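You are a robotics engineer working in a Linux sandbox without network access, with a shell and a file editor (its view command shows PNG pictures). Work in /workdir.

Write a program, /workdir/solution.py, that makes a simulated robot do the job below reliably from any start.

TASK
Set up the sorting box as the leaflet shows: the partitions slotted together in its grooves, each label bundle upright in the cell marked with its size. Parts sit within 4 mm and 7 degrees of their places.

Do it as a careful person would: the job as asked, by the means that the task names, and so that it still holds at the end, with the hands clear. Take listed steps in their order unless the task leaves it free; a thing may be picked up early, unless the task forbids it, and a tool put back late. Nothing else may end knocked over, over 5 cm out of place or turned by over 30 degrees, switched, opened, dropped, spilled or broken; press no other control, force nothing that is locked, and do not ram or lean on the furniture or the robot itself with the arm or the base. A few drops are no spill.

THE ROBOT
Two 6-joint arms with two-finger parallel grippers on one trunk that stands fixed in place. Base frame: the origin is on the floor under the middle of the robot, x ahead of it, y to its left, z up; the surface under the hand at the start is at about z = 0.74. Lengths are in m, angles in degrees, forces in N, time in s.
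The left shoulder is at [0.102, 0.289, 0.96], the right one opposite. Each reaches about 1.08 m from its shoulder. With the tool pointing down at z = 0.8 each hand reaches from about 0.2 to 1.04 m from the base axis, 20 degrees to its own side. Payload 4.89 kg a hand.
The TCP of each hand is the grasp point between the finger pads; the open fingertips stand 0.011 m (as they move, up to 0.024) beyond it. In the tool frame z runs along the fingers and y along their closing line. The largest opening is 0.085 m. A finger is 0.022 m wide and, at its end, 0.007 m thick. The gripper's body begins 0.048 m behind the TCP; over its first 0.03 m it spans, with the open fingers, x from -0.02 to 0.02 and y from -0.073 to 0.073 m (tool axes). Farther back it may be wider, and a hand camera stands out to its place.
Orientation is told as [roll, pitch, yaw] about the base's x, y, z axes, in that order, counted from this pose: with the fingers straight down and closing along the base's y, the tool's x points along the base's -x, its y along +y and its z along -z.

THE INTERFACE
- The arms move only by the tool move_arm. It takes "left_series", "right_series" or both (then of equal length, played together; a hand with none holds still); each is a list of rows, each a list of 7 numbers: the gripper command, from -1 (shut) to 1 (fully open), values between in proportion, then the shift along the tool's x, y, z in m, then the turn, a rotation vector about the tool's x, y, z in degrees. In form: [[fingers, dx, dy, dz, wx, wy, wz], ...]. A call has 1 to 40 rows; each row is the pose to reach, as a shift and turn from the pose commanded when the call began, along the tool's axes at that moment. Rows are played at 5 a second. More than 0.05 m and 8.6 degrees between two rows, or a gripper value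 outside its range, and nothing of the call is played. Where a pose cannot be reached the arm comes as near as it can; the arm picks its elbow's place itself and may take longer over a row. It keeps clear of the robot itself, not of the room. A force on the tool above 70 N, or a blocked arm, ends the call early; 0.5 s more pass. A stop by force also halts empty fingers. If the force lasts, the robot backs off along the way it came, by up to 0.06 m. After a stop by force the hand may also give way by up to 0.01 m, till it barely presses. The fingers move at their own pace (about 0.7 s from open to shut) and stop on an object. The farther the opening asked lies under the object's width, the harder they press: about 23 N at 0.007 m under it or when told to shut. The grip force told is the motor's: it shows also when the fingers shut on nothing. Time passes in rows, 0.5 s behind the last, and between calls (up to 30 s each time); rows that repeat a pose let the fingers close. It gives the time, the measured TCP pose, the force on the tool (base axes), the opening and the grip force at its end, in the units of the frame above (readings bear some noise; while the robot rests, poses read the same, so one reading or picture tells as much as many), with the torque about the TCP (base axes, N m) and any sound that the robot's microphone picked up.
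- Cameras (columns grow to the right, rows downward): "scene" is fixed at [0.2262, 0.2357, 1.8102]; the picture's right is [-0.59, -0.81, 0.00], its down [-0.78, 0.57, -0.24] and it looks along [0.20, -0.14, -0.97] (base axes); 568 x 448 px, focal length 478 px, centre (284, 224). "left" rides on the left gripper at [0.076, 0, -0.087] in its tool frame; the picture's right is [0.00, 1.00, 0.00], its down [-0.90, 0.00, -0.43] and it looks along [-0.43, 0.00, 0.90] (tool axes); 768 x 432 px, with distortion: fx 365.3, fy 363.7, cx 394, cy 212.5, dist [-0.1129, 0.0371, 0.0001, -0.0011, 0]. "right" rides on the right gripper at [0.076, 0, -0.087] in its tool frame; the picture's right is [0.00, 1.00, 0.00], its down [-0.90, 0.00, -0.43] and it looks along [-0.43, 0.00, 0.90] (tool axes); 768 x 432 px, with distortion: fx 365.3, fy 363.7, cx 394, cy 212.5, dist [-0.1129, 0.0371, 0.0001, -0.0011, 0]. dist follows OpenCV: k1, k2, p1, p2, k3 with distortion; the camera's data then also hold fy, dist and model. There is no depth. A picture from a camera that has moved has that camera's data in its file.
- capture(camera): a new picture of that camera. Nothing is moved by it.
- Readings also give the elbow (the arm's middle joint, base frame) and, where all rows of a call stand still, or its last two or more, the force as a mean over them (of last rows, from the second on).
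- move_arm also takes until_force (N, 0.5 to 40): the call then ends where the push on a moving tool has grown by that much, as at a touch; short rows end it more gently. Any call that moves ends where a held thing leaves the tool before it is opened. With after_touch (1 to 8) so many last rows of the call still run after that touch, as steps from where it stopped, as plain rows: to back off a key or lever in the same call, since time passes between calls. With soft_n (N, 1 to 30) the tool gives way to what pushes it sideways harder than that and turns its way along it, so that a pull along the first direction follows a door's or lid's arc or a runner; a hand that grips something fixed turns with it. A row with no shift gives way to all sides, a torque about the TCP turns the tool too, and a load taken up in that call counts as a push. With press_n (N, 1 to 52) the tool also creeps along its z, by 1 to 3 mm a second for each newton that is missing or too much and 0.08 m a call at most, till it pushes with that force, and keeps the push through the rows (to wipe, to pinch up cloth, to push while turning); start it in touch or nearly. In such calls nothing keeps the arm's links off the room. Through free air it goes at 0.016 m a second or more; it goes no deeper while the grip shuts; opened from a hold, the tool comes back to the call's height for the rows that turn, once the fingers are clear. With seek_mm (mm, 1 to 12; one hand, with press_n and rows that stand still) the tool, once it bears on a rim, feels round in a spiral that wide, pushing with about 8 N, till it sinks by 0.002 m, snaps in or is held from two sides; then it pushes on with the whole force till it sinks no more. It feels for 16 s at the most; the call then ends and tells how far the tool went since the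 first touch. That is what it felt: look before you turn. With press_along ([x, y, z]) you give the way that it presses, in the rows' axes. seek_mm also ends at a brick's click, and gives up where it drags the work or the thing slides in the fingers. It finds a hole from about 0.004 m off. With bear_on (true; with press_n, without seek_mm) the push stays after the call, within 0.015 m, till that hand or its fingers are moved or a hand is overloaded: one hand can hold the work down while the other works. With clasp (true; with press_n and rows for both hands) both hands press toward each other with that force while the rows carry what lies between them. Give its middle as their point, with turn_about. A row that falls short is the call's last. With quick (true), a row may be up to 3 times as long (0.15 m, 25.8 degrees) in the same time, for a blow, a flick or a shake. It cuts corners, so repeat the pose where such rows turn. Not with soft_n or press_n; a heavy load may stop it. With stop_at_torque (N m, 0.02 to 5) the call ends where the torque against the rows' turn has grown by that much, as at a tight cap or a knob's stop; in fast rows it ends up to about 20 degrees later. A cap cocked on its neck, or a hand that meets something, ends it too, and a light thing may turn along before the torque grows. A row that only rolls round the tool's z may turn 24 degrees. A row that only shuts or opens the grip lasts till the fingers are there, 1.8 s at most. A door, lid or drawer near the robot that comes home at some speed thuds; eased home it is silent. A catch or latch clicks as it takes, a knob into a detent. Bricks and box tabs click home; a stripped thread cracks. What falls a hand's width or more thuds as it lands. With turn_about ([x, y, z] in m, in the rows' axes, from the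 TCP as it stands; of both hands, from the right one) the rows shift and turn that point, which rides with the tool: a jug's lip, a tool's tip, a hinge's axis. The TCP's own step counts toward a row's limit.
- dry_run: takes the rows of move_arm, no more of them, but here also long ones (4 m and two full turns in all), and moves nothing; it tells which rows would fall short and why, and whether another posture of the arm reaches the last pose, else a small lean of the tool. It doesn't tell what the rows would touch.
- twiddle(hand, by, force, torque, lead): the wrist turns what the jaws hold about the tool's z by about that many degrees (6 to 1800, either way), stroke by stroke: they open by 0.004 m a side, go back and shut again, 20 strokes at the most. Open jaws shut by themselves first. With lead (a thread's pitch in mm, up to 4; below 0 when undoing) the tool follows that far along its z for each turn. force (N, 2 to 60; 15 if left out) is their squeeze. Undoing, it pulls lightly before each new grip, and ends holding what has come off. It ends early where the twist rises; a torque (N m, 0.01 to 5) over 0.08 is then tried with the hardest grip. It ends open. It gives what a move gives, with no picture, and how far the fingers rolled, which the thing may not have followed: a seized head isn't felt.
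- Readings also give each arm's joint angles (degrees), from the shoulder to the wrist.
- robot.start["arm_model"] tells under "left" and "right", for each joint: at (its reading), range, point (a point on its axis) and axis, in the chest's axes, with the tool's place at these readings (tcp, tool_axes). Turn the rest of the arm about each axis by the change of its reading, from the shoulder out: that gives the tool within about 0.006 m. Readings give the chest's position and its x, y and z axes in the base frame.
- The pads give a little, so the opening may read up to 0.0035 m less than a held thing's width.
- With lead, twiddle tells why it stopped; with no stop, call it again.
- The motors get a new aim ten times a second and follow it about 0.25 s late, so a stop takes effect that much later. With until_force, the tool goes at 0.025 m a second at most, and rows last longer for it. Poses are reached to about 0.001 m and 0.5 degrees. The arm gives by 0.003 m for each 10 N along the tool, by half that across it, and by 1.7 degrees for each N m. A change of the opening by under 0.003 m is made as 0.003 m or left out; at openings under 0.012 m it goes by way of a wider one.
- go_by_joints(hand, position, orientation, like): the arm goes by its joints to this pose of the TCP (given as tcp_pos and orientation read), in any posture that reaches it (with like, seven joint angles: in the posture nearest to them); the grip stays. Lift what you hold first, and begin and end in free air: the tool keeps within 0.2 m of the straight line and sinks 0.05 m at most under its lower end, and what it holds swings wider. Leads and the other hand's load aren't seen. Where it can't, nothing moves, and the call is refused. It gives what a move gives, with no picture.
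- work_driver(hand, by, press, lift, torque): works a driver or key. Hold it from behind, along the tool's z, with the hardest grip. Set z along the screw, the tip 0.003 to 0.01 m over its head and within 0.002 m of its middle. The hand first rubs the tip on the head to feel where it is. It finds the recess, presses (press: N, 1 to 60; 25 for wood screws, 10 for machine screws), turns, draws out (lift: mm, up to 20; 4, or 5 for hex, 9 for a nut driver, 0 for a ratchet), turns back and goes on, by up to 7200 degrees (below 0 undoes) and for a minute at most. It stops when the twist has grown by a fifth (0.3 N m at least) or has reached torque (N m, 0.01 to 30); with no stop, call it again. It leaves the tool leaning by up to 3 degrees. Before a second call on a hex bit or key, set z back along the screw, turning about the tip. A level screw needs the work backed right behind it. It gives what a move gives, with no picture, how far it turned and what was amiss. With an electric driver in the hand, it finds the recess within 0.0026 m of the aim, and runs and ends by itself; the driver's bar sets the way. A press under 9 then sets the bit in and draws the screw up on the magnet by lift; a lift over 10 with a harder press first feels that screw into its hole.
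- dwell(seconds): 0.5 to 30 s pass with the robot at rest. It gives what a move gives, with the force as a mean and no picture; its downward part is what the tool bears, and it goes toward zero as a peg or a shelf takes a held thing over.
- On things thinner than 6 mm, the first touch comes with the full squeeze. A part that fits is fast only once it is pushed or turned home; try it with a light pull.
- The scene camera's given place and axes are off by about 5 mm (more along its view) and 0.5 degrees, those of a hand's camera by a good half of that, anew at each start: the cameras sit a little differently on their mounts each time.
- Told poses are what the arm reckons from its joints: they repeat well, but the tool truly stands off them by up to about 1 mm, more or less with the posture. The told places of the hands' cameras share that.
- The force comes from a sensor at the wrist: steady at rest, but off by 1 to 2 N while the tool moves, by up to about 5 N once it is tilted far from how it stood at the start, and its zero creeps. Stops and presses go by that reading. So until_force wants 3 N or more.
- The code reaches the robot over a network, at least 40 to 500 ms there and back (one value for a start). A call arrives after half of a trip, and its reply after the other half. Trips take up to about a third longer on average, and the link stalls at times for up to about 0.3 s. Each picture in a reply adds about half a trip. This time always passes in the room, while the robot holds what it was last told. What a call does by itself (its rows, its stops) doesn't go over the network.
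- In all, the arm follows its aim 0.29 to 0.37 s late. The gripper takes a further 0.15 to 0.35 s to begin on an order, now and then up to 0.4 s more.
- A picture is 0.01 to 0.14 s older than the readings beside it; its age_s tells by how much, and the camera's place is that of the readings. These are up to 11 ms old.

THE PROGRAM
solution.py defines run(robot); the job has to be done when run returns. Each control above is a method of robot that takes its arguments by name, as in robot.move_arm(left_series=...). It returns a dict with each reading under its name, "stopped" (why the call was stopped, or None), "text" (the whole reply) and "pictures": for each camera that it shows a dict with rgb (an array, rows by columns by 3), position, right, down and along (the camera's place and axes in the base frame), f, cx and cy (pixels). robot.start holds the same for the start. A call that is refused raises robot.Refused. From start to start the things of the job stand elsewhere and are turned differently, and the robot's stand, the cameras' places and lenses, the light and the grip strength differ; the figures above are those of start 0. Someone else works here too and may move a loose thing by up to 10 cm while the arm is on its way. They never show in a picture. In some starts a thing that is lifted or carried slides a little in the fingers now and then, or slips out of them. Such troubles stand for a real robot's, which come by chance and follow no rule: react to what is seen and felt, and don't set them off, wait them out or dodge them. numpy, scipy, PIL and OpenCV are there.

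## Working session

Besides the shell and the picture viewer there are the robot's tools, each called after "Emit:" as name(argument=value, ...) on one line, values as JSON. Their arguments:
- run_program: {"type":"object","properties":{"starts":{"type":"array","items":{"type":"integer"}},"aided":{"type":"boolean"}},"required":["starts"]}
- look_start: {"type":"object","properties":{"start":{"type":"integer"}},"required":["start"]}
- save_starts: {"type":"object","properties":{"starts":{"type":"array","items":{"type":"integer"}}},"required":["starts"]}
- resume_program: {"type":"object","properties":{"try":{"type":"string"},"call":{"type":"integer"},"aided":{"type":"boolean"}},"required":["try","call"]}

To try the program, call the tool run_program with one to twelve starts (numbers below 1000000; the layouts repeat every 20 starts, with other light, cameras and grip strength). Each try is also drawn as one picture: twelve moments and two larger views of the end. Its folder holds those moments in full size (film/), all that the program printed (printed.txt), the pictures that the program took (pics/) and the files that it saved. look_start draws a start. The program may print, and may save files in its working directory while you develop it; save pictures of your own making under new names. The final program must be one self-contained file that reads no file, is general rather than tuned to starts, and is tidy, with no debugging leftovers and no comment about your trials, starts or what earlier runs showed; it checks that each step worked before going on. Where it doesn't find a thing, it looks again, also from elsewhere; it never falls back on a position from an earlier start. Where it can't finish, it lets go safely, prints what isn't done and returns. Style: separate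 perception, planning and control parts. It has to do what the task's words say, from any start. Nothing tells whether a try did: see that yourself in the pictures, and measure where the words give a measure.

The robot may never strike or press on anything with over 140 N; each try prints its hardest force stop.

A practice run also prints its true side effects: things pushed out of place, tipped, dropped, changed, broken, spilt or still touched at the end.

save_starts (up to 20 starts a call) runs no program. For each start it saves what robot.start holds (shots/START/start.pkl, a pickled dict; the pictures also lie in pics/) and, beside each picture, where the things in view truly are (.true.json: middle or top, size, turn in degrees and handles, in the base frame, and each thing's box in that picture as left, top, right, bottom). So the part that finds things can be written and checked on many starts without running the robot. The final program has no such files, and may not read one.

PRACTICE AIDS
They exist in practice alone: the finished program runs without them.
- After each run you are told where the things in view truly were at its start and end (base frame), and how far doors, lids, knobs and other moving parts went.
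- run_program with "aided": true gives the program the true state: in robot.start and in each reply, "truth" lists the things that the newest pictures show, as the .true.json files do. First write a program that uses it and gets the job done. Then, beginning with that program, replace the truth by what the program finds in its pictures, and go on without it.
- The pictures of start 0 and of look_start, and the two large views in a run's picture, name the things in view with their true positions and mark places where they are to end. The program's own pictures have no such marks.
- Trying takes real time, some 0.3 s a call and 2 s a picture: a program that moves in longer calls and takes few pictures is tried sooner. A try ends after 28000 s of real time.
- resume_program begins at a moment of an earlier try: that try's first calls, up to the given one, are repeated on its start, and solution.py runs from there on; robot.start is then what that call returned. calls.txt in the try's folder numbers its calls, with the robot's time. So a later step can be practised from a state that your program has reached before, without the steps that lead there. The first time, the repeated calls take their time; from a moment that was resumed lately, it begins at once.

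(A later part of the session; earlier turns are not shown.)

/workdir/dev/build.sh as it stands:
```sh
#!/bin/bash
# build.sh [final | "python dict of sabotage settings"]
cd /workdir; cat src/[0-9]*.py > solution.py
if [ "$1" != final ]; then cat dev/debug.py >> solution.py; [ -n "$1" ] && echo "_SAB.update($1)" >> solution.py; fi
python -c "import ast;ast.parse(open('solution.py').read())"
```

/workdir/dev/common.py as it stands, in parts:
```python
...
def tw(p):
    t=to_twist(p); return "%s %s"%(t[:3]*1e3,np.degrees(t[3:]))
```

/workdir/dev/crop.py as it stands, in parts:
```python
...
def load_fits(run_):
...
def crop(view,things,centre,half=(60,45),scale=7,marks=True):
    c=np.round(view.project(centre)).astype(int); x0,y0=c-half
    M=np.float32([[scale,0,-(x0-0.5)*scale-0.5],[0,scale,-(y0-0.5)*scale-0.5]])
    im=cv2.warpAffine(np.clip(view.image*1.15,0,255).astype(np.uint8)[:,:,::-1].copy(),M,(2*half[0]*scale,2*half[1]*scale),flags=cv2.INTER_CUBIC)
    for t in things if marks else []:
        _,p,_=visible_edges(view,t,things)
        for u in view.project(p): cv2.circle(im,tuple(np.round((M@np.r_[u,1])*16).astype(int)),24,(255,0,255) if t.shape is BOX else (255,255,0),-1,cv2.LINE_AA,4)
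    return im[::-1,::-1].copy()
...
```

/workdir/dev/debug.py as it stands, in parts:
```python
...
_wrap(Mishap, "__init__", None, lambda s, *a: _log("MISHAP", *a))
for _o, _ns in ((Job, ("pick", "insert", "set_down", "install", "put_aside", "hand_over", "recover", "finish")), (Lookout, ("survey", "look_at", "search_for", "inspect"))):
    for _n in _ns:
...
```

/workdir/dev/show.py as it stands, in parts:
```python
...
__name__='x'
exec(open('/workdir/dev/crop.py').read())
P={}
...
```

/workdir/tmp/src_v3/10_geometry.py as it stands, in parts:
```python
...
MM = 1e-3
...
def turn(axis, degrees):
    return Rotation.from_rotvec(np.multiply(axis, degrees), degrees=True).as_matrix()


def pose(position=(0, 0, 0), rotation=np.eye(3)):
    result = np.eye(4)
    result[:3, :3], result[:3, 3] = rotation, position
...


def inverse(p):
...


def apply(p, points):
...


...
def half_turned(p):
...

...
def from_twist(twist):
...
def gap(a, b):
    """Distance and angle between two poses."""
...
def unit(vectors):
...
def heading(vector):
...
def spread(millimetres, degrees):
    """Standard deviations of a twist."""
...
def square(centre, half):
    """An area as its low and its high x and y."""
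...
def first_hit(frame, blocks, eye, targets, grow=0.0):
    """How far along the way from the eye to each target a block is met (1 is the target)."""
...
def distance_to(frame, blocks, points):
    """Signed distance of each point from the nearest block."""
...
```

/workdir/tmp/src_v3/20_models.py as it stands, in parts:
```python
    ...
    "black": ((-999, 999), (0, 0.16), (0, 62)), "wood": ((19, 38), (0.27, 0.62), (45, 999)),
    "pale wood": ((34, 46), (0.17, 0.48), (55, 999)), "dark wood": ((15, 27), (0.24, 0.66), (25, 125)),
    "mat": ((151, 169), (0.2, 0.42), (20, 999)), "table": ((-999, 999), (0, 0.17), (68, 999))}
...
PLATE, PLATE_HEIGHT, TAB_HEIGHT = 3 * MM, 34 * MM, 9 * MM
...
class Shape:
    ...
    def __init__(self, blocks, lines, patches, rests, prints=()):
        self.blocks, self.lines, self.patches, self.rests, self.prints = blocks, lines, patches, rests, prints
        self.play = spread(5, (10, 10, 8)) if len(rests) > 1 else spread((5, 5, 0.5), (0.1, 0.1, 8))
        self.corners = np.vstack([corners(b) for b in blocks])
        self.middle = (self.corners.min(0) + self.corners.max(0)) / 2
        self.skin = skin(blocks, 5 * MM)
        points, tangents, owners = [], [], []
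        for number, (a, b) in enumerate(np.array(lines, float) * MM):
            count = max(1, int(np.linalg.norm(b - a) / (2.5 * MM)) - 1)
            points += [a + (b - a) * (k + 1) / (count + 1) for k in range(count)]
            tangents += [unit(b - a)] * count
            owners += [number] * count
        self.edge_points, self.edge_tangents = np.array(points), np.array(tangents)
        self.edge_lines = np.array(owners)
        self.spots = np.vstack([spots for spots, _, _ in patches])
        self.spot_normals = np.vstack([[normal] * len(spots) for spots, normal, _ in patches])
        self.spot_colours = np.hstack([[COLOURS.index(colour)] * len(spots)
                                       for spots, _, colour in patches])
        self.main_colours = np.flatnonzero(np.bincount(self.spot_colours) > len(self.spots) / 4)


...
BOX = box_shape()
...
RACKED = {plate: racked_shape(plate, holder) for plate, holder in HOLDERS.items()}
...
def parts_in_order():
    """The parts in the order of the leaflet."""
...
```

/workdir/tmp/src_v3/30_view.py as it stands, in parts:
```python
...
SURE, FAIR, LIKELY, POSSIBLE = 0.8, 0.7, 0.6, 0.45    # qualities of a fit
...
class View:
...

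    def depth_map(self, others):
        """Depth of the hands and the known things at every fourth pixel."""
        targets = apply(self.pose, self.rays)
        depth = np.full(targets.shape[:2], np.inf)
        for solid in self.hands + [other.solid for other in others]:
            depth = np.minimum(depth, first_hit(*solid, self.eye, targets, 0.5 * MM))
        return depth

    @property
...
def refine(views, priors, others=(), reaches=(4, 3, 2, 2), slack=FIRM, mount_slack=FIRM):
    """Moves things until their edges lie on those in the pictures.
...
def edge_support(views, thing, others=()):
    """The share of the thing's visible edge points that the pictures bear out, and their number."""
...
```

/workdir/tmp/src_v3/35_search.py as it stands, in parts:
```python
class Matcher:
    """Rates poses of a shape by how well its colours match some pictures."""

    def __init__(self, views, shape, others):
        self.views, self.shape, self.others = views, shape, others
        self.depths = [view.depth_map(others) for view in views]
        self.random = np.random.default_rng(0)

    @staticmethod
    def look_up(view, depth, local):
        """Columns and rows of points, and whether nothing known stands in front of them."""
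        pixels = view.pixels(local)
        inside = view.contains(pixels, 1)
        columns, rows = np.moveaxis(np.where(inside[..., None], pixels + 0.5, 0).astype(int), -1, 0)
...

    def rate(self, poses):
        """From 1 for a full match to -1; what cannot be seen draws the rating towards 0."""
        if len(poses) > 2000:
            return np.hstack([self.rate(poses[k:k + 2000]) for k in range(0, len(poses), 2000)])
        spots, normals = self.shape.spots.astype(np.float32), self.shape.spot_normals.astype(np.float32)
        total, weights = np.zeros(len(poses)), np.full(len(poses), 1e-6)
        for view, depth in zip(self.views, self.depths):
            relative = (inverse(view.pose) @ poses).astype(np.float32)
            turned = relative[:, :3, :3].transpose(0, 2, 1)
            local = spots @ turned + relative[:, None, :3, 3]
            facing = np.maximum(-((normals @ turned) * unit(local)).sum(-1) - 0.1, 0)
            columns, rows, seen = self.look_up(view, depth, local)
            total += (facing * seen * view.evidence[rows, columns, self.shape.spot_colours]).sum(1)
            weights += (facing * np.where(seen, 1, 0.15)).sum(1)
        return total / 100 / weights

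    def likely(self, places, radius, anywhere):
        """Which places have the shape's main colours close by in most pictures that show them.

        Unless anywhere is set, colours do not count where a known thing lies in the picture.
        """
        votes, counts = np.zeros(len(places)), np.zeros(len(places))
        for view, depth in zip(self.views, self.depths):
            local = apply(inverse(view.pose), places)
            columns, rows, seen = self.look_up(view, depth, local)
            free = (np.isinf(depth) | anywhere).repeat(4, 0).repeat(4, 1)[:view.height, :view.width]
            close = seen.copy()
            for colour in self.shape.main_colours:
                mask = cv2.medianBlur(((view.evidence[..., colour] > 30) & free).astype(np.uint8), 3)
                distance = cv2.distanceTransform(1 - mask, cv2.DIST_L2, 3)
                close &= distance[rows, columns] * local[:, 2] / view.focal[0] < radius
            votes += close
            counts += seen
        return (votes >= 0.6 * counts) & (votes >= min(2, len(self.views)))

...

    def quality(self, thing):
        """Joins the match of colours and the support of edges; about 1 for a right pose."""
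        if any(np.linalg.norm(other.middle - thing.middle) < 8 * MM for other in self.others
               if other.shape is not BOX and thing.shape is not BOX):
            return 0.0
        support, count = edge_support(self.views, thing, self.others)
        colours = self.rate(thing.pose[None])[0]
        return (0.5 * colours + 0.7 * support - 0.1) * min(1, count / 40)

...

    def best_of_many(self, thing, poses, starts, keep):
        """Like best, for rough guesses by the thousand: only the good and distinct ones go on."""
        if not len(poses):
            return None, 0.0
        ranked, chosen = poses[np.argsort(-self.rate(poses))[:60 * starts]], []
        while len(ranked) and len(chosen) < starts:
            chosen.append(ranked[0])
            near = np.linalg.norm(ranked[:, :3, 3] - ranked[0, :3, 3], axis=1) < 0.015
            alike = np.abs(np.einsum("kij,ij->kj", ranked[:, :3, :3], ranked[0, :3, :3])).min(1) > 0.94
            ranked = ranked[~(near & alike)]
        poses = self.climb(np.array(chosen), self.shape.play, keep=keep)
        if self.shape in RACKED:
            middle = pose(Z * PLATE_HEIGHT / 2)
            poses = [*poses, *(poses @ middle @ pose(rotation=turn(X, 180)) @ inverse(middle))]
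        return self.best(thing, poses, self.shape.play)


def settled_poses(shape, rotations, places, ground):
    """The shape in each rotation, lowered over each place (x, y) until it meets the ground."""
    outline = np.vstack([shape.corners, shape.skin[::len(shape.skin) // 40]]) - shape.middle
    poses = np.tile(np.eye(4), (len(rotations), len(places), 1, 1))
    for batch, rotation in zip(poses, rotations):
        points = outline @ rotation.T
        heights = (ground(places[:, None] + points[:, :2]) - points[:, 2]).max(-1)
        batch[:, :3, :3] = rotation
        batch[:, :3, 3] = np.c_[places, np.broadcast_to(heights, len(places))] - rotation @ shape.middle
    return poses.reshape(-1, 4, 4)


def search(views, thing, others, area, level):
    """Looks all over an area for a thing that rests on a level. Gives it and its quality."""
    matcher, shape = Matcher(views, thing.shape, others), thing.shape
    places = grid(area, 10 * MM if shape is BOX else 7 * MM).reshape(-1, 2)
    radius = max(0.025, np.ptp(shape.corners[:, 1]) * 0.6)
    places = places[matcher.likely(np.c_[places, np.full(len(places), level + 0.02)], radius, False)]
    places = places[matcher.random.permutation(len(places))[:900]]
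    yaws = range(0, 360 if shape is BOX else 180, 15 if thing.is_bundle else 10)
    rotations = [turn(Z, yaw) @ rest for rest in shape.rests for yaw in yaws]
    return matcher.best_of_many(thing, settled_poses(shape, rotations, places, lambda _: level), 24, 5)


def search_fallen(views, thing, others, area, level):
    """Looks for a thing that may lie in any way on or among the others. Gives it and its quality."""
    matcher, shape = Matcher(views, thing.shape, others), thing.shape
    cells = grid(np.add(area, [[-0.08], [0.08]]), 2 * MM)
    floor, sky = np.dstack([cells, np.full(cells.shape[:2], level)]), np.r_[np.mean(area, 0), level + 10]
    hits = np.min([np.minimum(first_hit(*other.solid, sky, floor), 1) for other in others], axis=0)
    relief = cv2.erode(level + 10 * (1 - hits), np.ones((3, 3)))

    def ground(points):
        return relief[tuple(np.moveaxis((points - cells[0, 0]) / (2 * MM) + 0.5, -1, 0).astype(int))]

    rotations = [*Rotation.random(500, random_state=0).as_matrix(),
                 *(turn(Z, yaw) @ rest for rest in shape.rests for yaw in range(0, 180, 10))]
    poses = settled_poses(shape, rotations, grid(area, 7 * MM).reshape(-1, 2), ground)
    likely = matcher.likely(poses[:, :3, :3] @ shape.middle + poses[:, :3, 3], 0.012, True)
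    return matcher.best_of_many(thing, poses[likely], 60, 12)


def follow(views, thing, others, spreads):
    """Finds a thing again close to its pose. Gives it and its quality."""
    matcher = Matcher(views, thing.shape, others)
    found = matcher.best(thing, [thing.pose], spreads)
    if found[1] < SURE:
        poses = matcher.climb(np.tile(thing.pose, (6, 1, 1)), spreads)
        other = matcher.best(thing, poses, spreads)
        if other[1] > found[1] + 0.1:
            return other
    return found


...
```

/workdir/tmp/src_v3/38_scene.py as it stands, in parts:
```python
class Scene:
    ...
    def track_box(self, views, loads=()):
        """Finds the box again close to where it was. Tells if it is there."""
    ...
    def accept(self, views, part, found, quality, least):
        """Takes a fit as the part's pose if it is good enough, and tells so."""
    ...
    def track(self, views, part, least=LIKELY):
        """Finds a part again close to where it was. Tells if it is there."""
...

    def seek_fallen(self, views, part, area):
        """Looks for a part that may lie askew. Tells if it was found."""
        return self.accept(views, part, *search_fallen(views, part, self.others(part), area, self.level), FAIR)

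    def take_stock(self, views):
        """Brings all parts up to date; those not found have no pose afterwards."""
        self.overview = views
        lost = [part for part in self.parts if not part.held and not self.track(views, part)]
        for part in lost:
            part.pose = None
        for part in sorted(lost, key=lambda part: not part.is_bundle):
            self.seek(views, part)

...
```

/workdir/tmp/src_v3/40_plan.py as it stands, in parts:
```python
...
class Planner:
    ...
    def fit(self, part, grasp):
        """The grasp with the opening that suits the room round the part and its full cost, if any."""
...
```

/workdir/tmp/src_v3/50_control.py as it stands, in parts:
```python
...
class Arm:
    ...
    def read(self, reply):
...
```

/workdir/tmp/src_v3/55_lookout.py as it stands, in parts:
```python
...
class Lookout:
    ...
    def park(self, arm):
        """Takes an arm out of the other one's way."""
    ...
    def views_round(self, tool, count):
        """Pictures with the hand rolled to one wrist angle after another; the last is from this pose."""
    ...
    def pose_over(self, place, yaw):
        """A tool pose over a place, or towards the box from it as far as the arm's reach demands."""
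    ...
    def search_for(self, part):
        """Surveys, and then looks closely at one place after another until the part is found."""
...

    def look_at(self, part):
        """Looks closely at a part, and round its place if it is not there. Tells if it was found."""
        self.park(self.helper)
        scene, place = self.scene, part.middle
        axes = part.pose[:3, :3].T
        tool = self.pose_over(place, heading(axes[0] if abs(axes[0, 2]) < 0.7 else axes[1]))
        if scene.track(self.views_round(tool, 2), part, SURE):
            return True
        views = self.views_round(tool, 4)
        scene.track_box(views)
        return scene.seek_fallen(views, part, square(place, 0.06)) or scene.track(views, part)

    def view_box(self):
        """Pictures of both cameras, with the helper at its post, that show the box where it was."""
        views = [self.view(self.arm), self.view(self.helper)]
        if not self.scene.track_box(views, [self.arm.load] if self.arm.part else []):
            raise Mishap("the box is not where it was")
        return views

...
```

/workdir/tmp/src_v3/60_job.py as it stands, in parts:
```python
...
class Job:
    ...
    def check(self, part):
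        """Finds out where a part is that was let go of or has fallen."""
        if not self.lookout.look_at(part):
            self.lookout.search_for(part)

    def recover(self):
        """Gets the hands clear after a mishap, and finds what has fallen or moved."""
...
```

View /workdir/tmp/a.png

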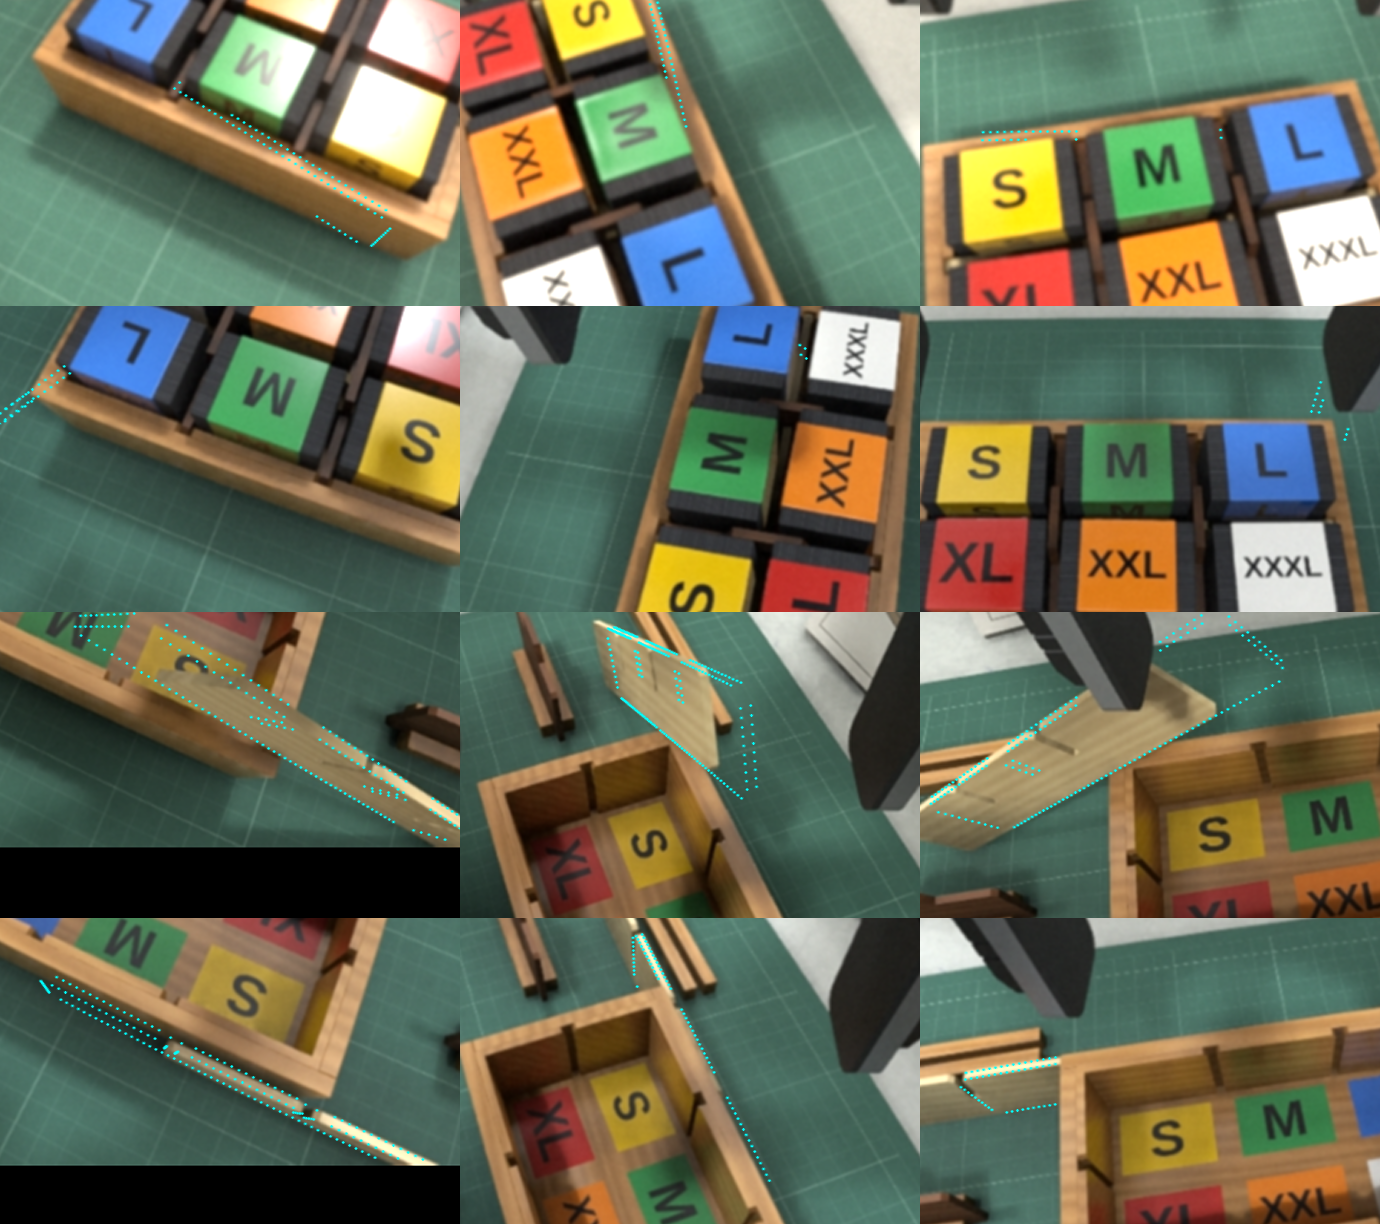

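View /workdir/tmp/b.png

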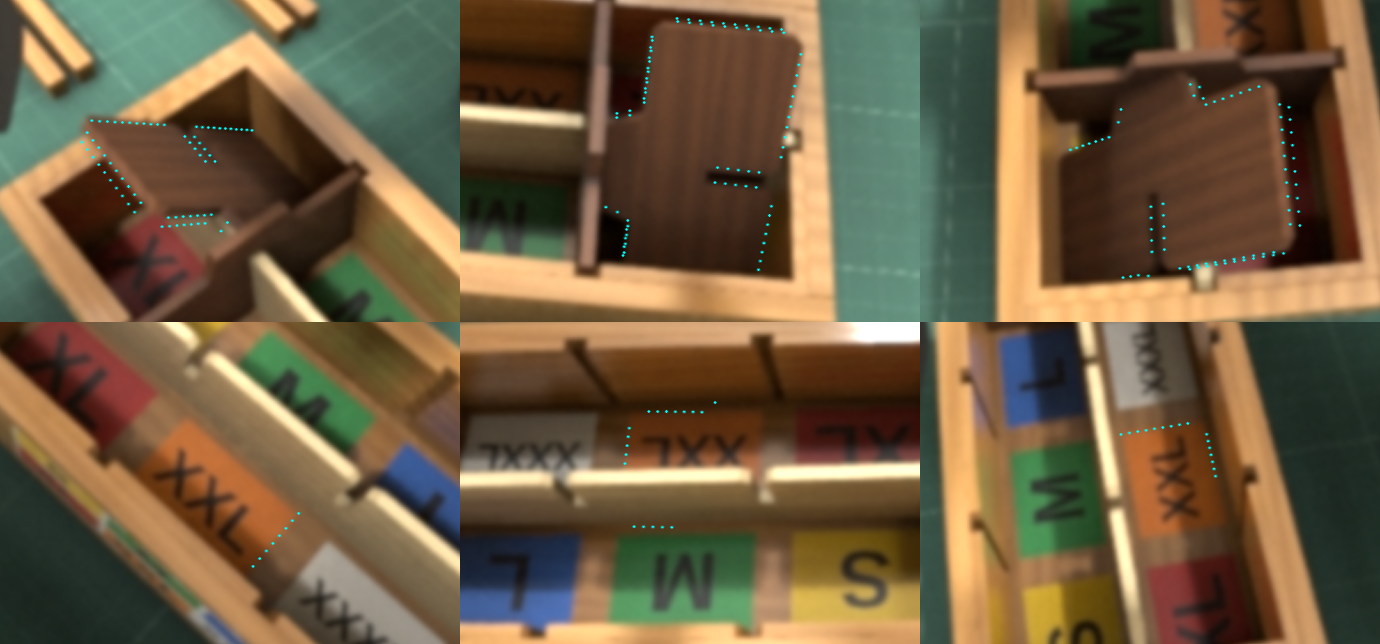

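```bash
cd /workdir && python - <<'E'
import re
p='src/20_models.py'; s=open(p).read()
s=s.replace('''"pale wood": ((34, 46), (0.17, 0.48), (55, 999)), "dark wood": ((15, 27), (0.24, 0.66), (25, 125)),''','''"pale wood": ((35, 46), (0.17, 0.48), (55, 999)), "dark wood": ((13, 24), (0.24, 0.7), (22, 135)),''')
s=s.replace('''        points, tangents, owners = [], [], []
        for number, (a, b) in enumerate(np.array(lines, float) * MM):''','''        points, tangents = [], []
        for a, b in np.array(lines, float) * MM:''').replace('''            owners += [number] * count
''','').replace('''        self.edge_lines = np.array(owners)
''','')
open(p,'w').write(s)

p='src/30_view.py'; s=open(p).read()
s=s.replace('''    def depth_map(self, others):
        """Depth of the hands and the known things at every fourth pixel."""
        targets = apply(self.pose, self.rays)
        depth = np.full(targets.shape[:2], np.inf)
        for solid in self.hands + [other.solid for other in others]:
            depth = np.minimum(depth, first_hit(*solid, self.eye, targets, 0.5 * MM))
        return depth
''','''    def depth_map(self, solids):
        """Depth of some solids at every fourth pixel."""
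        targets = apply(self.pose, self.rays)
        depth = np.full(targets.shape[:2], np.inf)
        for solid in solids:
            depth = np.minimum(depth, first_hit(*solid, self.eye, targets, 0.5 * MM))
        return depth
''')
open(p,'w').write(s)

p='src/35_search.py'; s=open(p).read()
s=s.replace('''        self.depths = [view.depth_map(others) for view in views]
''','''        self.depths = [view.depth_map(view.hands + [other.solid for other in others]) for view in views]
        for view, depth in zip(views, self.depths):    # a twin's colours tell nothing
            twins = view.depth_map([other.solid for other in others if other.shape is shape])
            depth[np.isfinite(twins) & (twins <= depth)] = 0
''')
old=s[s.index('    def rate(self, poses):'):s.index('    def likely(')]
new='''    def tally(self, poses):
        """For each pose the evidence for its colours, and the areas of it that are seen and hidden."""
        spots, normals = self.shape.spots.astype(np.float32), self.shape.spot_normals.astype(np.float32)
        sums = np.zeros((3, len(poses)))
        for view, depth in zip(self.views, self.depths):
            relative = (inverse(view.pose) @ poses).astype(np.float32)
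            turned = relative[:, :3, :3].transpose(0, 2, 1)
            local = spots @ turned + relative[:, None, :3, 3]
            facing = np.maximum(-((normals @ turned) * unit(local)).sum(-1) - 0.1, 0)
            columns, rows, seen = self.look_up(view, depth, local)
            evidence = view.evidence[rows, columns, self.shape.spot_colours] / np.float32(100)
            sums += [(facing * share).sum(1) for share in (seen * evidence, seen, ~seen)]
        return sums

    def rate(self, poses):
        """How much of the pictures each pose accounts for."""
        evidence, seen, _ = np.hstack([self.tally(poses[k:k + 2000]) for k in range(0, len(poses), 2000)])
        return evidence - 0.3 * seen

'''
s=s.replace(old,new)
old=s[s.index('    def quality(self, thing):'):s.index('    def best_of_many(')]
new='''    def collides(self, thing):
        """Whether a part in this pose would share its room with a known thing."""
        points = apply(thing.pose, thing.shape.skin)
        return any(distance_to(*other.solid, points).min() < -4 * MM
                   or other.shape is thing.shape and np.linalg.norm(other.middle - thing.middle) < 8 * MM
                   for other in self.others)

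    def quality(self, thing):
        """Joins the match of colours and the support of edges; about 1 for a right pose."""
        if thing.shape is not BOX and self.collides(thing):
            return 0.0
        support, count = edge_support(self.views, thing, self.others)
        evidence, seen, hidden = self.tally(thing.pose[None])[:, 0]
        colours = evidence / (seen + 0.15 * hidden + 1e-6)
        return (0.5 * colours + 0.7 * support - 0.1) * min(1, count / 40)

    def best(self, thing, poses, spreads):
        """Fits each pose to the edges. Gives the best one as a thing, and its quality."""
        fits = []
        for trial in map(thing.at, poses):
            refine(self.views, {trial: spreads}, self.others)
            fits.append((trial, self.quality(trial)))
        return max(fits, key=lambda fit: fit[1])

'''
s=s.replace(old,new)
s=s.replace('''        if self.shape in RACKED:
            middle = pose(Z * PLATE_HEIGHT / 2)
            poses = [*poses, *(poses @ middle @ pose(rotation=turn(X, 180)) @ inverse(middle))]
        return self.best(thing, poses, self.shape.play)
''','''        if self.shape in RACKED:    # a plate looks much the same upside down, or moved by its thickness
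            middle = pose(Z * PLATE_HEIGHT / 2)
            poses = [*poses, *(poses @ middle @ pose(rotation=turn(X, 180)) @ inverse(middle))]
            place = self.best(thing, poses, self.shape.play)[0].pose
            poses = [place @ pose(step * PLATE) for step in (0 * X, X, -X, Y, -Y, Z, -Z)]
        return self.best(thing, poses, self.shape.play)
''')
open(p,'w').write(s)
E
cat > dev/t15.py <<'E'
# replay of stored fits with the present code: t15.py KIND part-filter i n runs...
__name__='x'
exec(open('/workdir/dev/crop.py').read())
kind,flt,i,n=sys.argv[1],sys.argv[2],int(sys.argv[3]),int(sys.argv[4]); out={}; k=0
for run_ in sys.argv[5:]:
    F,build=load_fits(run_)
    for f in F:
        if f['kind']!=kind or flt not in f['name']: continue
        k+=1
        if k%n!=i: continue
        views,thing,old,others=build(f); t0=time.time(); rest=list(f['rest'])
        if kind=='fallen' and os.environ.get('AREA'): rest[0]=square(np.mean(rest[0],0),float(os.environ['AREA']))
        found,q=dict(fallen=search_fallen,search=search,follow=follow)[kind](views,thing,others,*rest)
        d=np.linalg.norm(found.middle-old.middle)*1e3 if found and old.pose is not None else -1
        if os.environ.get('ALL') or d>1.5 and max(q,f['q'])>0.45 or q<f['q']-0.1 and f['q']>0.45:
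            print(run_[5:],f['t'],f['name'][:11],'R'*f['racked'],len(views),'old %.2f new %.2f'%(f['q'],q),found and 's%.2f'%edge_support(views,found,others)[0],'moved %.1f'%d,found and np.round(found.middle*1e3),'%.0fs'%(time.time()-t0),flush=True)
        if found: out[run_[5:],f['t']]=found.pose
print('cases',k//n)
pickle.dump(out,open('tmp/re_%s_%d.pkl'%(kind,i),'wb'))
E
cat > dev/par.sh <<'E'
#!/bin/bash
export OMP_NUM_THREADS=1 OPENBLAS_NUM_THREADS=1
k=$1; f=$2; shift 2
python dev/t15.py $k "$f" 0 2 "$@" > tmp/o0.txt 2>&1 & python dev/t15.py $k "$f" 1 2 "$@" > tmp/o1.txt 2>&1; wait; sort -k1,1 -k2,2n tmp/o0.txt tmp/o1.txt
E
chmod +x dev/par.sh; ALL=1 AREA=0.1 dev/par.sh fallen '' runs/015* runs/016*
```

```text
015_start48 322.8 right cross  4 old 0.82 new 1.03 s0.93 moved 6.8 [527.  85. 756.] 7s
015_start48 356.4 right cross  4 old 1.05 new 1.05 s0.93 moved 0.0 [527.  85. 756.] 5s
016_start44 137.5 long partit  4 old 1.05 new 1.04 s0.98 moved 0.0 [459.  53. 805.] 9s
016_start44 260.7 left cross   4 old 0.48 new 1.00 s0.93 moved 188.2 [314. 160. 752.] 6s
016_start44 562.1 right cross  4 old 0.72 new 0.99 s0.86 moved 10.8 [437.  53. 790.] 6s
016_start44 594.0 right cross  4 old 0.64 new 0.93 s0.84 moved 11.6 [437.  53. 790.] 6s
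016_start44 688.4 right cross  4 old 0.66 new 0.74 s0.58 moved 5.0 [435.  53. 793.] 6s
016_start44 792.6 right cross  4 old 0.65 new 0.95 s0.86 moved 9.1 [437.  53. 790.] 6s
016_start44 859.9 right cross  4 old 0.58 new 0.50 s0.50 moved 31.7 [676.  78. 788.] 7s
016_start44 876.5 right cross  3 old 0.75 new 0.76 s0.57 moved 11.0 [436.  54. 790.] 5s
016_start44 1194.5 bundle M  4 old 0.98 new 0.98 s0.90 moved 0.0 [471. -30. 819.] 4s
016_start44 1541.9 bundle XXL  4 old 1.04 new 1.04 s0.94 moved 0.0 [ 446. -117.  764.] 5s
016_start48 141.1 long partit  4 old 0.59 new 1.05 s0.97 moved 41.7 [464.  60. 800.] 8s
016_start48 219.3 long partit  4 old 1.06 new 0.90 s0.85 moved 7.2 [464.  53. 804.] 9s
016_start48 346.9 left cross   4 old 1.06 new 1.06 s0.95 moved 0.4 [409.  70. 756.] 8s
016_start48 584.8 bundle S  4 old 1.08 new 1.08 s0.98 moved 0.0 [ 425. -153.  773.] 4s
016_start48 712.6 bundle M  4 old 1.03 new 1.03 s0.94 moved 0.0 [511. -96. 764.] 4s
016_start48 1552.5 bundle XXL  4 old 1.04 new 1.04 s0.92 moved 0.0 [435.  67. 777.] 6s
016_start48 2357.6 bundle XXL  4 old 0.97 new 0.97 s0.95 moved 0.0 [382.  69. 764.] 6s
016_start54 130.1 long partit  4 old 0.68 new 0.87 s0.93 moved 50.3 [529. 108. 767.] 10s
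016_start54 360.5 right cross  4 old 1.04 new 1.04 s0.93 moved 0.0 [478. 123. 777.] 7s
016_start54 543.9 bundle M  4 old 1.03 new 1.03 s0.92 moved 0.0 [ 446. -149.  773.] 4s
016_start54 836.9 bundle XXXL  4 old 0.05 new 0.86 s0.93 moved 101.2 [405.  64. 773.] 5s
016_start61 193.2 left cross   4 old 0.98 new 0.98 s0.88 moved 0.1 [432. 100. 780.] 6s
016_start61 316.0 right cross  4 old 1.00 new 0.98 s0.86 moved 0.0 [421. -30. 804.] 7s
016_start61 568.1 bundle M  4 old 0.92 new 0.92 s0.86 moved 0.0 [452. -42. 813.] 4s
cases 13
cases 13
```

```bash
cd /workdir && python - <<'E'
p='src/35_search.py'; s=open(p).read()
old=s[s.index("        if self.shape in RACKED:    # a plate"):s.index("def settled_poses")]
new='''        if self.shape in RACKED:    # a plate looks much the same upside down
            middle = pose(Z * PLATE_HEIGHT / 2)
            poses = [*poses, *(poses @ middle @ pose(rotation=turn(X, 180)) @ inverse(middle))]
        return self.polish(*self.best(thing, poses, self.shape.play))

    def polish(self, thing, quality):
        """Gets a fit off neighbouring edges, by fitting anew from poses all round it."""
        steps = [from_twist(0.6 * step) for sign in (1, -1) for step in sign * np.diag(self.shape.play)]
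        for _ in range(3 if quality > POSSIBLE else 0):
            found = self.best(thing, thing.pose @ np.array(steps), self.shape.play)
            if found[1] < quality + 0.02:
                break
            thing, quality = found
        return thing, quality


'''
s=s.replace(old,new); open(p,'w').write(s)
E
ALL=1 AREA=0.1 dev/par.sh fallen 'partition' runs/015* runs/016*
```

```text
015_start48 322.8 right cross  4 old 0.82 new 1.04 s0.93 moved 6.8 [527.  85. 756.] 8s
015_start48 356.4 right cross  4 old 1.05 new 1.05 s0.94 moved 0.0 [527.  85. 756.] 6s
016_start44 137.5 long partit  4 old 1.05 new 1.04 s0.98 moved 0.0 [459.  53. 805.] 12s
016_start44 260.7 left cross   4 old 0.48 new 0.98 s0.91 moved 188.2 [314. 160. 752.] 8s
016_start44 562.1 right cross  4 old 0.72 new 0.99 s0.86 moved 10.8 [437.  53. 790.] 9s
016_start44 594.0 right cross  4 old 0.64 new 0.93 s0.84 moved 11.6 [437.  53. 790.] 8s
016_start44 688.4 right cross  4 old 0.66 new 0.93 s0.85 moved 6.3 [437.  53. 790.] 9s
016_start44 792.6 right cross  4 old 0.65 new 0.95 s0.86 moved 9.1 [437.  53. 790.] 8s
016_start44 859.9 right cross  4 old 0.58 new 0.48 s0.44 moved 31.5 [676.  78. 789.] 9s
016_start44 876.5 right cross  3 old 0.75 new 0.97 s0.84 moved 9.8 [437.  53. 791.] 7s
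016_start48 141.1 long partit  4 old 0.59 new 1.05 s0.97 moved 41.7 [464.  60. 800.] 10s
016_start48 219.3 long partit  4 old 1.06 new 0.90 s0.85 moved 7.4 [464.  53. 804.] 10s
016_start48 346.9 left cross   4 old 1.06 new 1.06 s0.94 moved 0.0 [409.  70. 756.] 9s
016_start54 130.1 long partit  4 old 0.68 new 0.87 s0.93 moved 50.3 [529. 108. 767.] 12s
016_start54 360.5 right cross  4 old 1.04 new 1.04 s0.93 moved 0.1 [478. 123. 777.] 8s
016_start61 193.2 left cross   4 old 0.98 new 0.96 s0.87 moved 0.0 [432. 100. 780.] 7s
016_start61 316.0 right cross  4 old 1.00 new 0.99 s0.87 moved 0.2 [421. -30. 804.] 8s
cases 8
cases 8
```

```bash
cd /workdir && python - <<'E'
p='src/35_search.py'; s=open(p).read()
s=s.replace('''        return self.polish(*self.best(thing, poses, self.shape.play))
''','''        return self.best(thing, poses, self.shape.play)
''')
s=s.replace('''        steps = [from_twist(0.6 * step) for sign in (1, -1) for step in sign * np.diag(self.shape.play)]
''','''        steps = [from_twist(size * step) for size in (0.6, -0.6, 1.5, -1.5) for step in np.diag(self.shape.play)]
''')
s=s.replace('''    return matcher.best_of_many(thing, poses[likely], 60, 12)
''','''    return matcher.polish(*matcher.best_of_many(thing, poses[likely], 60, 12))


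def search_stuck(views, partition, others):
    """Looks for a partition higher up in the grooves than its pose, also askew. Gives it and its quality."""
    steps = [pose((x * MM, 0, z * MM), turn(Y, tilt))
             for x, z, tilt in itertools.product((-6, 0, 6), range(3, 40, 3), range(-30, 31, 3))]
    return Matcher(views, partition.shape, others).best_of_many(partition, partition.pose @ np.array(steps), 8, 3)
''')
open(p,'w').write(s)
E
cat > dev/t16.py <<'E'
__name__='x'
exec(open('/workdir/dev/crop.py').read())
for run_ in sys.argv[1:]:
    F,build=load_fits(run_)
    for f in F:
        if f['kind']!='follow' or 'partition' not in f['name'] or f['rest'][0][1]<0.3e-3 or f['q']<0.6: continue
        views,thing,old,others=build(f)
        box=[o for o in others if o.name=='box'][0]; part=[p for p in parts_in_order() if p.name==f['name']][0]
        seat=min(box.pose@part.seat,half_turned(box.pose@part.seat),key=lambda p:gap(p,old.pose)[1]); d,a=gap(seat,old.pose)
        nin=sum(np.linalg.norm((o.middle-box.middle)[:2])<0.07 for o in others)-1
        if d>0.004 or a>6 or nin>[p.name for p in parts_in_order()].index(f['name']): continue
        found,q=follow(views,thing,others,*f['rest']); t0=time.time(); alt,q2=search_stuck(views,found,others)
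        print(run_[5:],f['t'],f['name'][:10],len(views),'old %.2f new %.2f stuck %.2f'%(f['q'],q,q2),tw(inverse(found.pose)@alt.pose),'%.1fs'%(time.time()-t0))
E
export OMP_NUM_THREADS=1; (python dev/t16.py runs/015* > tmp/o0.txt & python dev/t16.py runs/016* >tmp/o1.txt; wait); cat tmp/o0.txt tmp/o1.txt | sed -E 's/ +/ /g'; python - <<'E'
__name__='x'
exec(open('/workdir/dev/crop.py').read())
F,build=load_fits('runs/016_start48'); f=[f for f in F if abs(f['t']-528)<0.06 and f['name'].startswith('right')][-1]
views,thing,old,others=build(f); r=search_fallen(views,thing,others,square(thing.middle,0.1),0.7495); print(r[1],tw(inverse(old.pose)@r[0].pose))
E
```

```text
015_start43 122.8 long parti 2 old 0.91 new 0.89 stuck 0.85 [0.18 0. 0.12] [-0. -0.3 0. ] 0.6s
015_start43 180.2 left cross 2 old 0.90 new 0.80 stuck 0.88 [-0.28 0.09 -0.5 ] [0.14 0.75 0. ] 0.5s
015_start43 236.6 right cros 2 old 0.79 new 0.81 stuck 0.83 [ 0.29 -0.76 0.18] [-1.15 -0.68 0.13] 0.4s
015_start44 132.0 long parti 2 old 0.94 new 0.91 stuck 0.87 [ 2.94 3.43 -0.23] [5.75 0.43 0.12] 0.5s
015_start44 195.0 left cross 2 old 0.90 new 0.91 stuck 0.89 [ 0.24 -0.83 0.01] [-1.26 0.1 0.1 ] 0.4s
015_start44 255.4 right cros 2 old 0.93 new 0.95 stuck 0.87 [ 0.33 -4.03 0.49] [-6.45 -0.51 0.01] 0.5s
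015_start48 131.2 long parti 2 old 0.85 new 0.84 stuck 0.86 [-0.34 0.83 -0.03] [ 1.39 0.05 -0. ] 0.6s
015_start48 193.4 left cross 2 old 0.69 new 0.75 stuck 0.80 [1.21 0.05 1.31] [ 0.11 -2.36 -0.01] 0.5s
015_start48 456.9 right cros 2 old 0.81 new 0.83 stuck 0.00 [-3.11 -2.6 1.55] [-3.28 4.88 2.12] 0.4s
015_start57 145.2 long parti 2 old 0.91 new 0.90 stuck 0.90 [0.06 0.01 0.06] [ 0.01 -0.06 -0. ] 0.6s
015_start57 215.0 left cross 2 old 0.81 new 0.84 stuck 0.83 [-0.75 0.08 -0.89] [ 0.13 1.73 -0.01] 0.5s
015_start57 283.7 right cros 2 old 0.88 new 0.91 stuck 0.91 [-0.12 0.06 0.01] [0.08 0.01 0. ] 0.5s
016_start44 198.6 long parti 2 old 0.93 new 0.91 stuck 0.90 [1.77 3.43 0.09] [6.03 0.32 0.1 ] 0.6s
016_start44 290.9 long parti 6 old 1.00 new 0.97 stuck 0.97 [-0.02 0. -0.01] [ 0.01 -0.03 0. ] 1.7s
016_start44 387.0 long parti 6 old 1.00 new 0.97 stuck 0.89 [-11.07 -0.94 -0.51] [-1.64 0.53 -0.05] 1.7s
016_start44 500.2 left cross 2 old 0.81 new 0.84 stuck 0.85 [-0.03 0. -0.01] [ 0. 0.07 -0. ] 0.5s
016_start44 821.5 left cross 6 old 0.95 new 0.95 stuck 0.95 [ 0.24 -0.02 -0.05] [-0.04 -0.17 0.03] 1.3s
016_start44 1061.9 right cros 2 old 0.90 new 0.92 stuck 0.72 [-2.64 -2.26 0.9 ] [-6.54 -0.82 3.13] 0.5s
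016_start48 281.7 long parti 2 old 0.92 new 0.90 stuck 0.92 [-0.3 -0.81 0.01] [-1.39 -0.03 0.01] 0.6s
016_start48 461.6 left cross 2 old 0.75 new 0.79 stuck 0.62 [ 3.84 -0.35 15.69] [ -0.92 -24.22 0.31] 0.5s
016_start48 528.0 right cros 2 old 0.81 new 0.78 stuck 0.89 [ 3.84 -0.13 9.01] [ 0.02 -16.27 0.02] 0.5s
016_start54 239.6 long parti 2 old 0.97 new 0.95 stuck 0.95 [ 0.11 0.19 -0.01] [ 0.32 -0. -0.02] 0.6s
016_start54 301.7 left cross 2 old 0.81 new 0.87 stuck 0.87 [-0.06 0.03 0.1 ] [ 0.04 0.27 -0. ] 0.5s
016_start54 417.3 right cros 2 old 0.75 new 0.78 stuck 0.00 [ 1.91 -3.8 0.64] [-6.26 0.11 -0.03] 0.5s
016_start61 130.3 long parti 2 old 0.93 new 0.90 stuck 0.92 [ 0.06 1.25 -0.44] [ 2.03 0.24 -0.03] 0.6s
016_start61 252.3 left cross 2 old 0.76 new 0.79 stuck 0.83 [1.43 0.02 1.71] [ 0.11 -3.93 -0.13] 0.5s
016_start61 423.4 right cros 2 old 0.74 new 0.76 stuck 0.75 [-2.21 -3.72 0.77] [-6.14 -0.52 0.15] 0.5s
1.0315929123323428 [ 7.71 -0.13 23.28] [  0.27 -28.98   0.12]
```

```bash
cd /workdir && python - <<'E'
p='src/35_search.py'; s=open(p).read()
s=s[:s.index('def search_stuck')]+s[s.index('def follow('):]
open(p,'w').write(s)
p='src/38_scene.py'; s=open(p).read()
old=s[s.index('    def seek_fallen('):s.index('    def take_stock(')]
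new='''    def seek_fallen(self, views, part, area):
        """Looks for a part that may lie askew, unless it is where it was thought to be. Tells if found."""
        others = self.others(part)
        found, quality = search_fallen(views, part, others, area, self.level)
        if part.pose is not None:
            near, support = follow(views, part, others, spread(3, 4))
            if support > quality - 0.05 or quality < FAIR:
                return self.accept(views, part, near, support, LIKELY)
        return self.accept(views, part, found, quality, FAIR)

'''
s=s.replace(old,new); open(p,'w').write(s)
p='src/55_lookout.py'; s=open(p).read()
old=s[s.index('    def look_at('):s.index('    def view_box(')]
new='''    def views_of(self, part, count):
        """Close pictures of the place where a part is thought to be."""
        self.park(self.helper)
        axes = part.pose[:3, :3].T
        yaw = heading(axes[0] if abs(axes[0, 2]) < 0.7 else axes[1])
        return self.views_round(self.pose_over(part.middle, yaw), count)

    def look_round(self, part):
        """Looks for a part all round its place. Tells if it was found."""
        views = self.views_of(part, 4)
        self.scene.track_box(views)
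        return self.scene.seek_fallen(views, part, square(part.middle, 0.1))

    def look_at(self, part):
        """Looks closely at a part, and round its place if it is not there. Tells if it was found."""
        return self.scene.track(self.views_of(part, 2), part, SURE) or self.look_round(part)

'''
s=s.replace(old,new); open(p,'w').write(s)
p='src/60_job.py'; s=open(p).read()
s=s.replace('''        if not self.lookout.look_at(part):
            self.lookout.search_for(part)

    def recover''','''        if not self.lookout.look_round(part):
            self.lookout.search_for(part)

    def recover''')
open(p,'w').write(s)
p='dev/debug.py'; s=open(p).read()
s=s.replace('("survey", "look_at", ','("survey", "look_at", "look_round", ')
open(p,'w').write(s)
E
time dev/par.sh search '' runs/015* runs/016*
```

```text
015_start44 34.2 bundle XXL  6 old 0.66 new 0.54 s0.65 moved 83.3 [ 154. -226.  766.] 2s
015_start44 985.0 box  1 old 0.84 new 0.83 s0.74 moved 1.6 [429.   7. 771.] 1s
016_start44 7.8 box  1 old 1.02 new 0.09 s0.32 moved 301.2 [662. 201. 772.] 1s
016_start44 34.2 bundle XXL  6 old 0.68 new 0.49 s0.53 moved 69.6 [ 170. -222.  779.] 1s
016_start44 632.5 box  1 old 0.73 new 0.19 s0.41 moved 364.1 [ 750. -166.  772.] 1s
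016_start44 736.9 box  1 old 0.73 new 0.28 s0.45 moved 324.0 [673. 219. 773.] 1s
016_start44 801.8 box  1 old 0.74 new 0.74 s0.85 moved 1.5 [429.   6. 772.] 1s
016_start44 821.5 right cross  6 old 0.56 new 0.41 s0.41 moved 135.5 [636. -74. 768.] 3s
016_start48 176.6 long partit  6 old 0.62 new 0.19 s0.44 moved 375.0 [ 689. -254.  766.] 4s
016_start48 1624.8 box  1 old 0.76 new 0.59 s0.78 moved 13.7 [428. -61. 772.] 1s
016_start48 1697.1 box  1 old 0.76 new 0.76 s0.77 moved 2.0 [428. -47. 772.] 0s
016_start54 8.7 box  1 old 1.09 new 1.09 s0.99 moved 1.7 [477.   4. 773.] 0s
016_start54 164.5 long partit  6 old 0.96 new 0.97 s0.88 moved 3.1 [532. 110. 761.] 5s
016_start54 164.5 long partit R 6 old 0.53 new 0.44 s0.61 moved 18.7 [556. 188. 767.] 2s
cases 58
cases 58
real	1m41.781s
user	3m10.764s
sys	0m1.204s
```

```bash
cd /workdir && python - <<'E'
p='src/35_search.py'; s=open(p).read()
s=s.replace('''    """Rates poses of a shape by how well its colours match some pictures."""

    def __init__(self, views, shape, others):
        self.views, self.shape, self.others = views, shape, others
''','''    """Rates poses of a shape by how well its colours match some pictures, or over how large an area."""

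    def __init__(self, views, shape, others, by_area=False):
        self.views, self.shape, self.others = views, shape, others
        self.rate = self.coverage if by_area else self.match
''')
old=s[s.index('    def rate(self, poses):'):s.index('    def likely(')]
new='''    def match(self, poses):
        """From 1 for a full match to -1; what cannot be seen draws the rating towards 0."""
        evidence, seen, hidden = self.tally(poses)
        return evidence / (seen + 0.15 * hidden + 1e-6)

    def coverage(self, poses):
        """How much of the pictures each pose accounts for."""
        evidence, seen, _ = self.tally(poses)
        return evidence - 0.3 * seen

'''
s=s.replace(old,new)
s=s.replace('''areas of it that are seen and hidden."""
''','''areas of it that are seen and hidden."""
        if len(poses) > 2000:
            return np.hstack([self.tally(poses[k:k + 2000]) for k in range(0, len(poses), 2000)])
''')
s=s.replace('''        evidence, seen, hidden = self.tally(thing.pose[None])[:, 0]
        colours = evidence / (seen + 0.15 * hidden + 1e-6)
''','''        colours = self.match(thing.pose[None])[0]
''')
s=s.replace('''    matcher, shape = Matcher(views, thing.shape, others), thing.shape
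    cells''','''    matcher, shape = Matcher(views, thing.shape, others, by_area=True), thing.shape
    cells''')
open(p,'w').write(s)
E
time dev/par.sh search '' runs/015* runs/016*; time dev/par.sh follow 'partition' runs/015* runs/016*
```

```text
016_start44 821.5 right cross  6 old 0.56 new 0.49 s0.53 moved 131.0 [628. -68. 770.] 3s
016_start44 821.5 right cross R 6 old 0.53 new 0.41 s0.41 moved 0.8 [651.  60. 774.] 2s
016_start48 176.6 long partit  6 old 0.62 new 0.33 s0.43 moved 185.2 [645.  -2. 771.] 4s
016_start54 164.5 long partit  6 old 0.96 new 0.98 s0.88 moved 2.8 [532. 110. 761.] 5s
016_start54 164.5 long partit R 6 old 0.53 new 0.44 s0.61 moved 17.6 [556. 187. 767.] 3s
cases 58
cases 58
015_start44 1005.7 right cross  6 old 0.59 new 0.50 s0.65 moved 2.3 [425. -17. 781.] 1s
015_start44 1032.4 right cross  4 old 0.65 new 0.35 s0.83 moved 5.3 [429. -18. 779.] 1s
015_start57 917.5 long partit  4 old 0.61 new 0.34 s0.94 moved 3.7 [478.   7. 778.] 1s
016_start44 756.7 right cross  6 old 0.66 new 0.77 s0.58 moved 9.7 [434.  53. 791.] 1s
016_start44 840.8 right cross  2 old 0.67 new 0.55 s0.46 moved 3.6 [651.  60. 791.] 0s
016_start44 859.9 right cross  4 old 0.47 new 0.33 s0.43 moved 0.1 [652.  61. 786.] 1s
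016_start44 941.7 right cross  6 old 0.79 new 0.78 s0.59 moved 3.2 [436.  53. 792.] 1s
016_start44 959.9 right cross  2 old 0.87 new 0.86 s0.68 moved 3.1 [435.  53. 790.] 0s
016_start48 199.0 long partit  2 old 0.55 new 0.00 s0.48 moved 5.3 [466.  48. 766.] 0s
016_start48 327.1 left cross   2 old 0.52 new 0.00 s0.49 moved 0.0 [427.  54. 771.] 0s
016_start48 408.4 left cross   2 old 1.01 new 0.89 s0.75 moved 2.2 [ 448.   -4. 1001.] 0s
016_start48 528.0 right cross  2 old 0.81 new 0.77 s0.57 moved 14.1 [426. -72. 796.] 0s
016_start48 1094.0 right cross  6 old 0.70 new 0.00 s0.58 moved 7.9 [429. -73. 779.] 1s
016_start48 1168.3 right cross  6 old 0.70 new 0.00 s0.54 moved 11.2 [428. -73. 778.] 1s
016_start48 1280.4 right cross  6 old 0.76 new 0.00 s0.52 moved 8.1 [428. -71. 778.] 1s
016_start48 1350.4 right cross  6 old 0.67 new 0.00 s0.53 moved 12.2 [428. -72. 778.] 1s
016_start48 1461.7 right cross  6 old 0.76 new 0.63 s0.64 moved 3.5 [429. -74. 792.] 1s
016_start48 1645.3 long partit  6 old 0.50 new 0.53 s0.73 moved 4.0 [428. -46. 778.] 1s
016_start48 1645.3 right cross  6 old 0.68 new 0.00 s0.51 moved 12.1 [427. -72. 778.] 1s
016_start48 1717.9 right cross  6 old 0.65 new 0.00 s0.51 moved 10.5 [427. -71. 779.] 1s
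016_start48 1875.2 right cross  4 old 0.63 new 0.52 s0.53 moved 5.9 [427. -71. 783.] 1s
016_start48 1963.3 right cross  6 old 0.74 new 0.00 s0.62 moved 6.6 [425. -70. 784.] 1s
016_start48 2035.3 long partit  6 old 0.66 new 0.36 s0.57 moved 4.7 [428. -46. 778.] 1s
016_start48 2035.3 right cross  6 old 0.70 new 0.00 s0.59 moved 7.2 [427. -73. 784.] 1s
016_start48 2145.3 long partit  6 old 0.59 new 0.44 s0.64 moved 3.9 [428. -42. 778.] 1s
016_start48 2145.3 right cross  6 old 0.71 new 0.00 s0.59 moved 13.7 [426. -72. 780.] 1s
016_start48 2212.6 long partit  6 old 0.62 new 0.49 s0.62 moved 4.0 [428. -46. 778.] 1s
016_start48 2212.6 right cross  6 old 0.77 new 0.00 s0.58 moved 12.2 [426. -71. 781.] 1s
016_start48 2494.0 right cross  4 old 0.65 new 0.68 s0.67 moved 1.8 [425. -74. 785.] 1s
016_start54 866.0 left cross   6 old 0.71 new 0.72 s0.95 moved 1.8 [481.  29. 783.] 1s
cases 124
cases 124
real	1m37.531s
user	3m8.344s
sys	0m0.980s

real	1m7.945s
user	2m11.020s
sys	0m3.420s
```

```bash
cd /workdir && dev/build.sh "dict(partition=0.85,bundle=0.2,entry=0.2,share=(0.35,0.95),seed=1)" && python dev/t7.py 2>&1 | tail -3
```

```text
    for part in sc.parts[:2]:
                ^^
NameError: name 'sc' is not defined
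```

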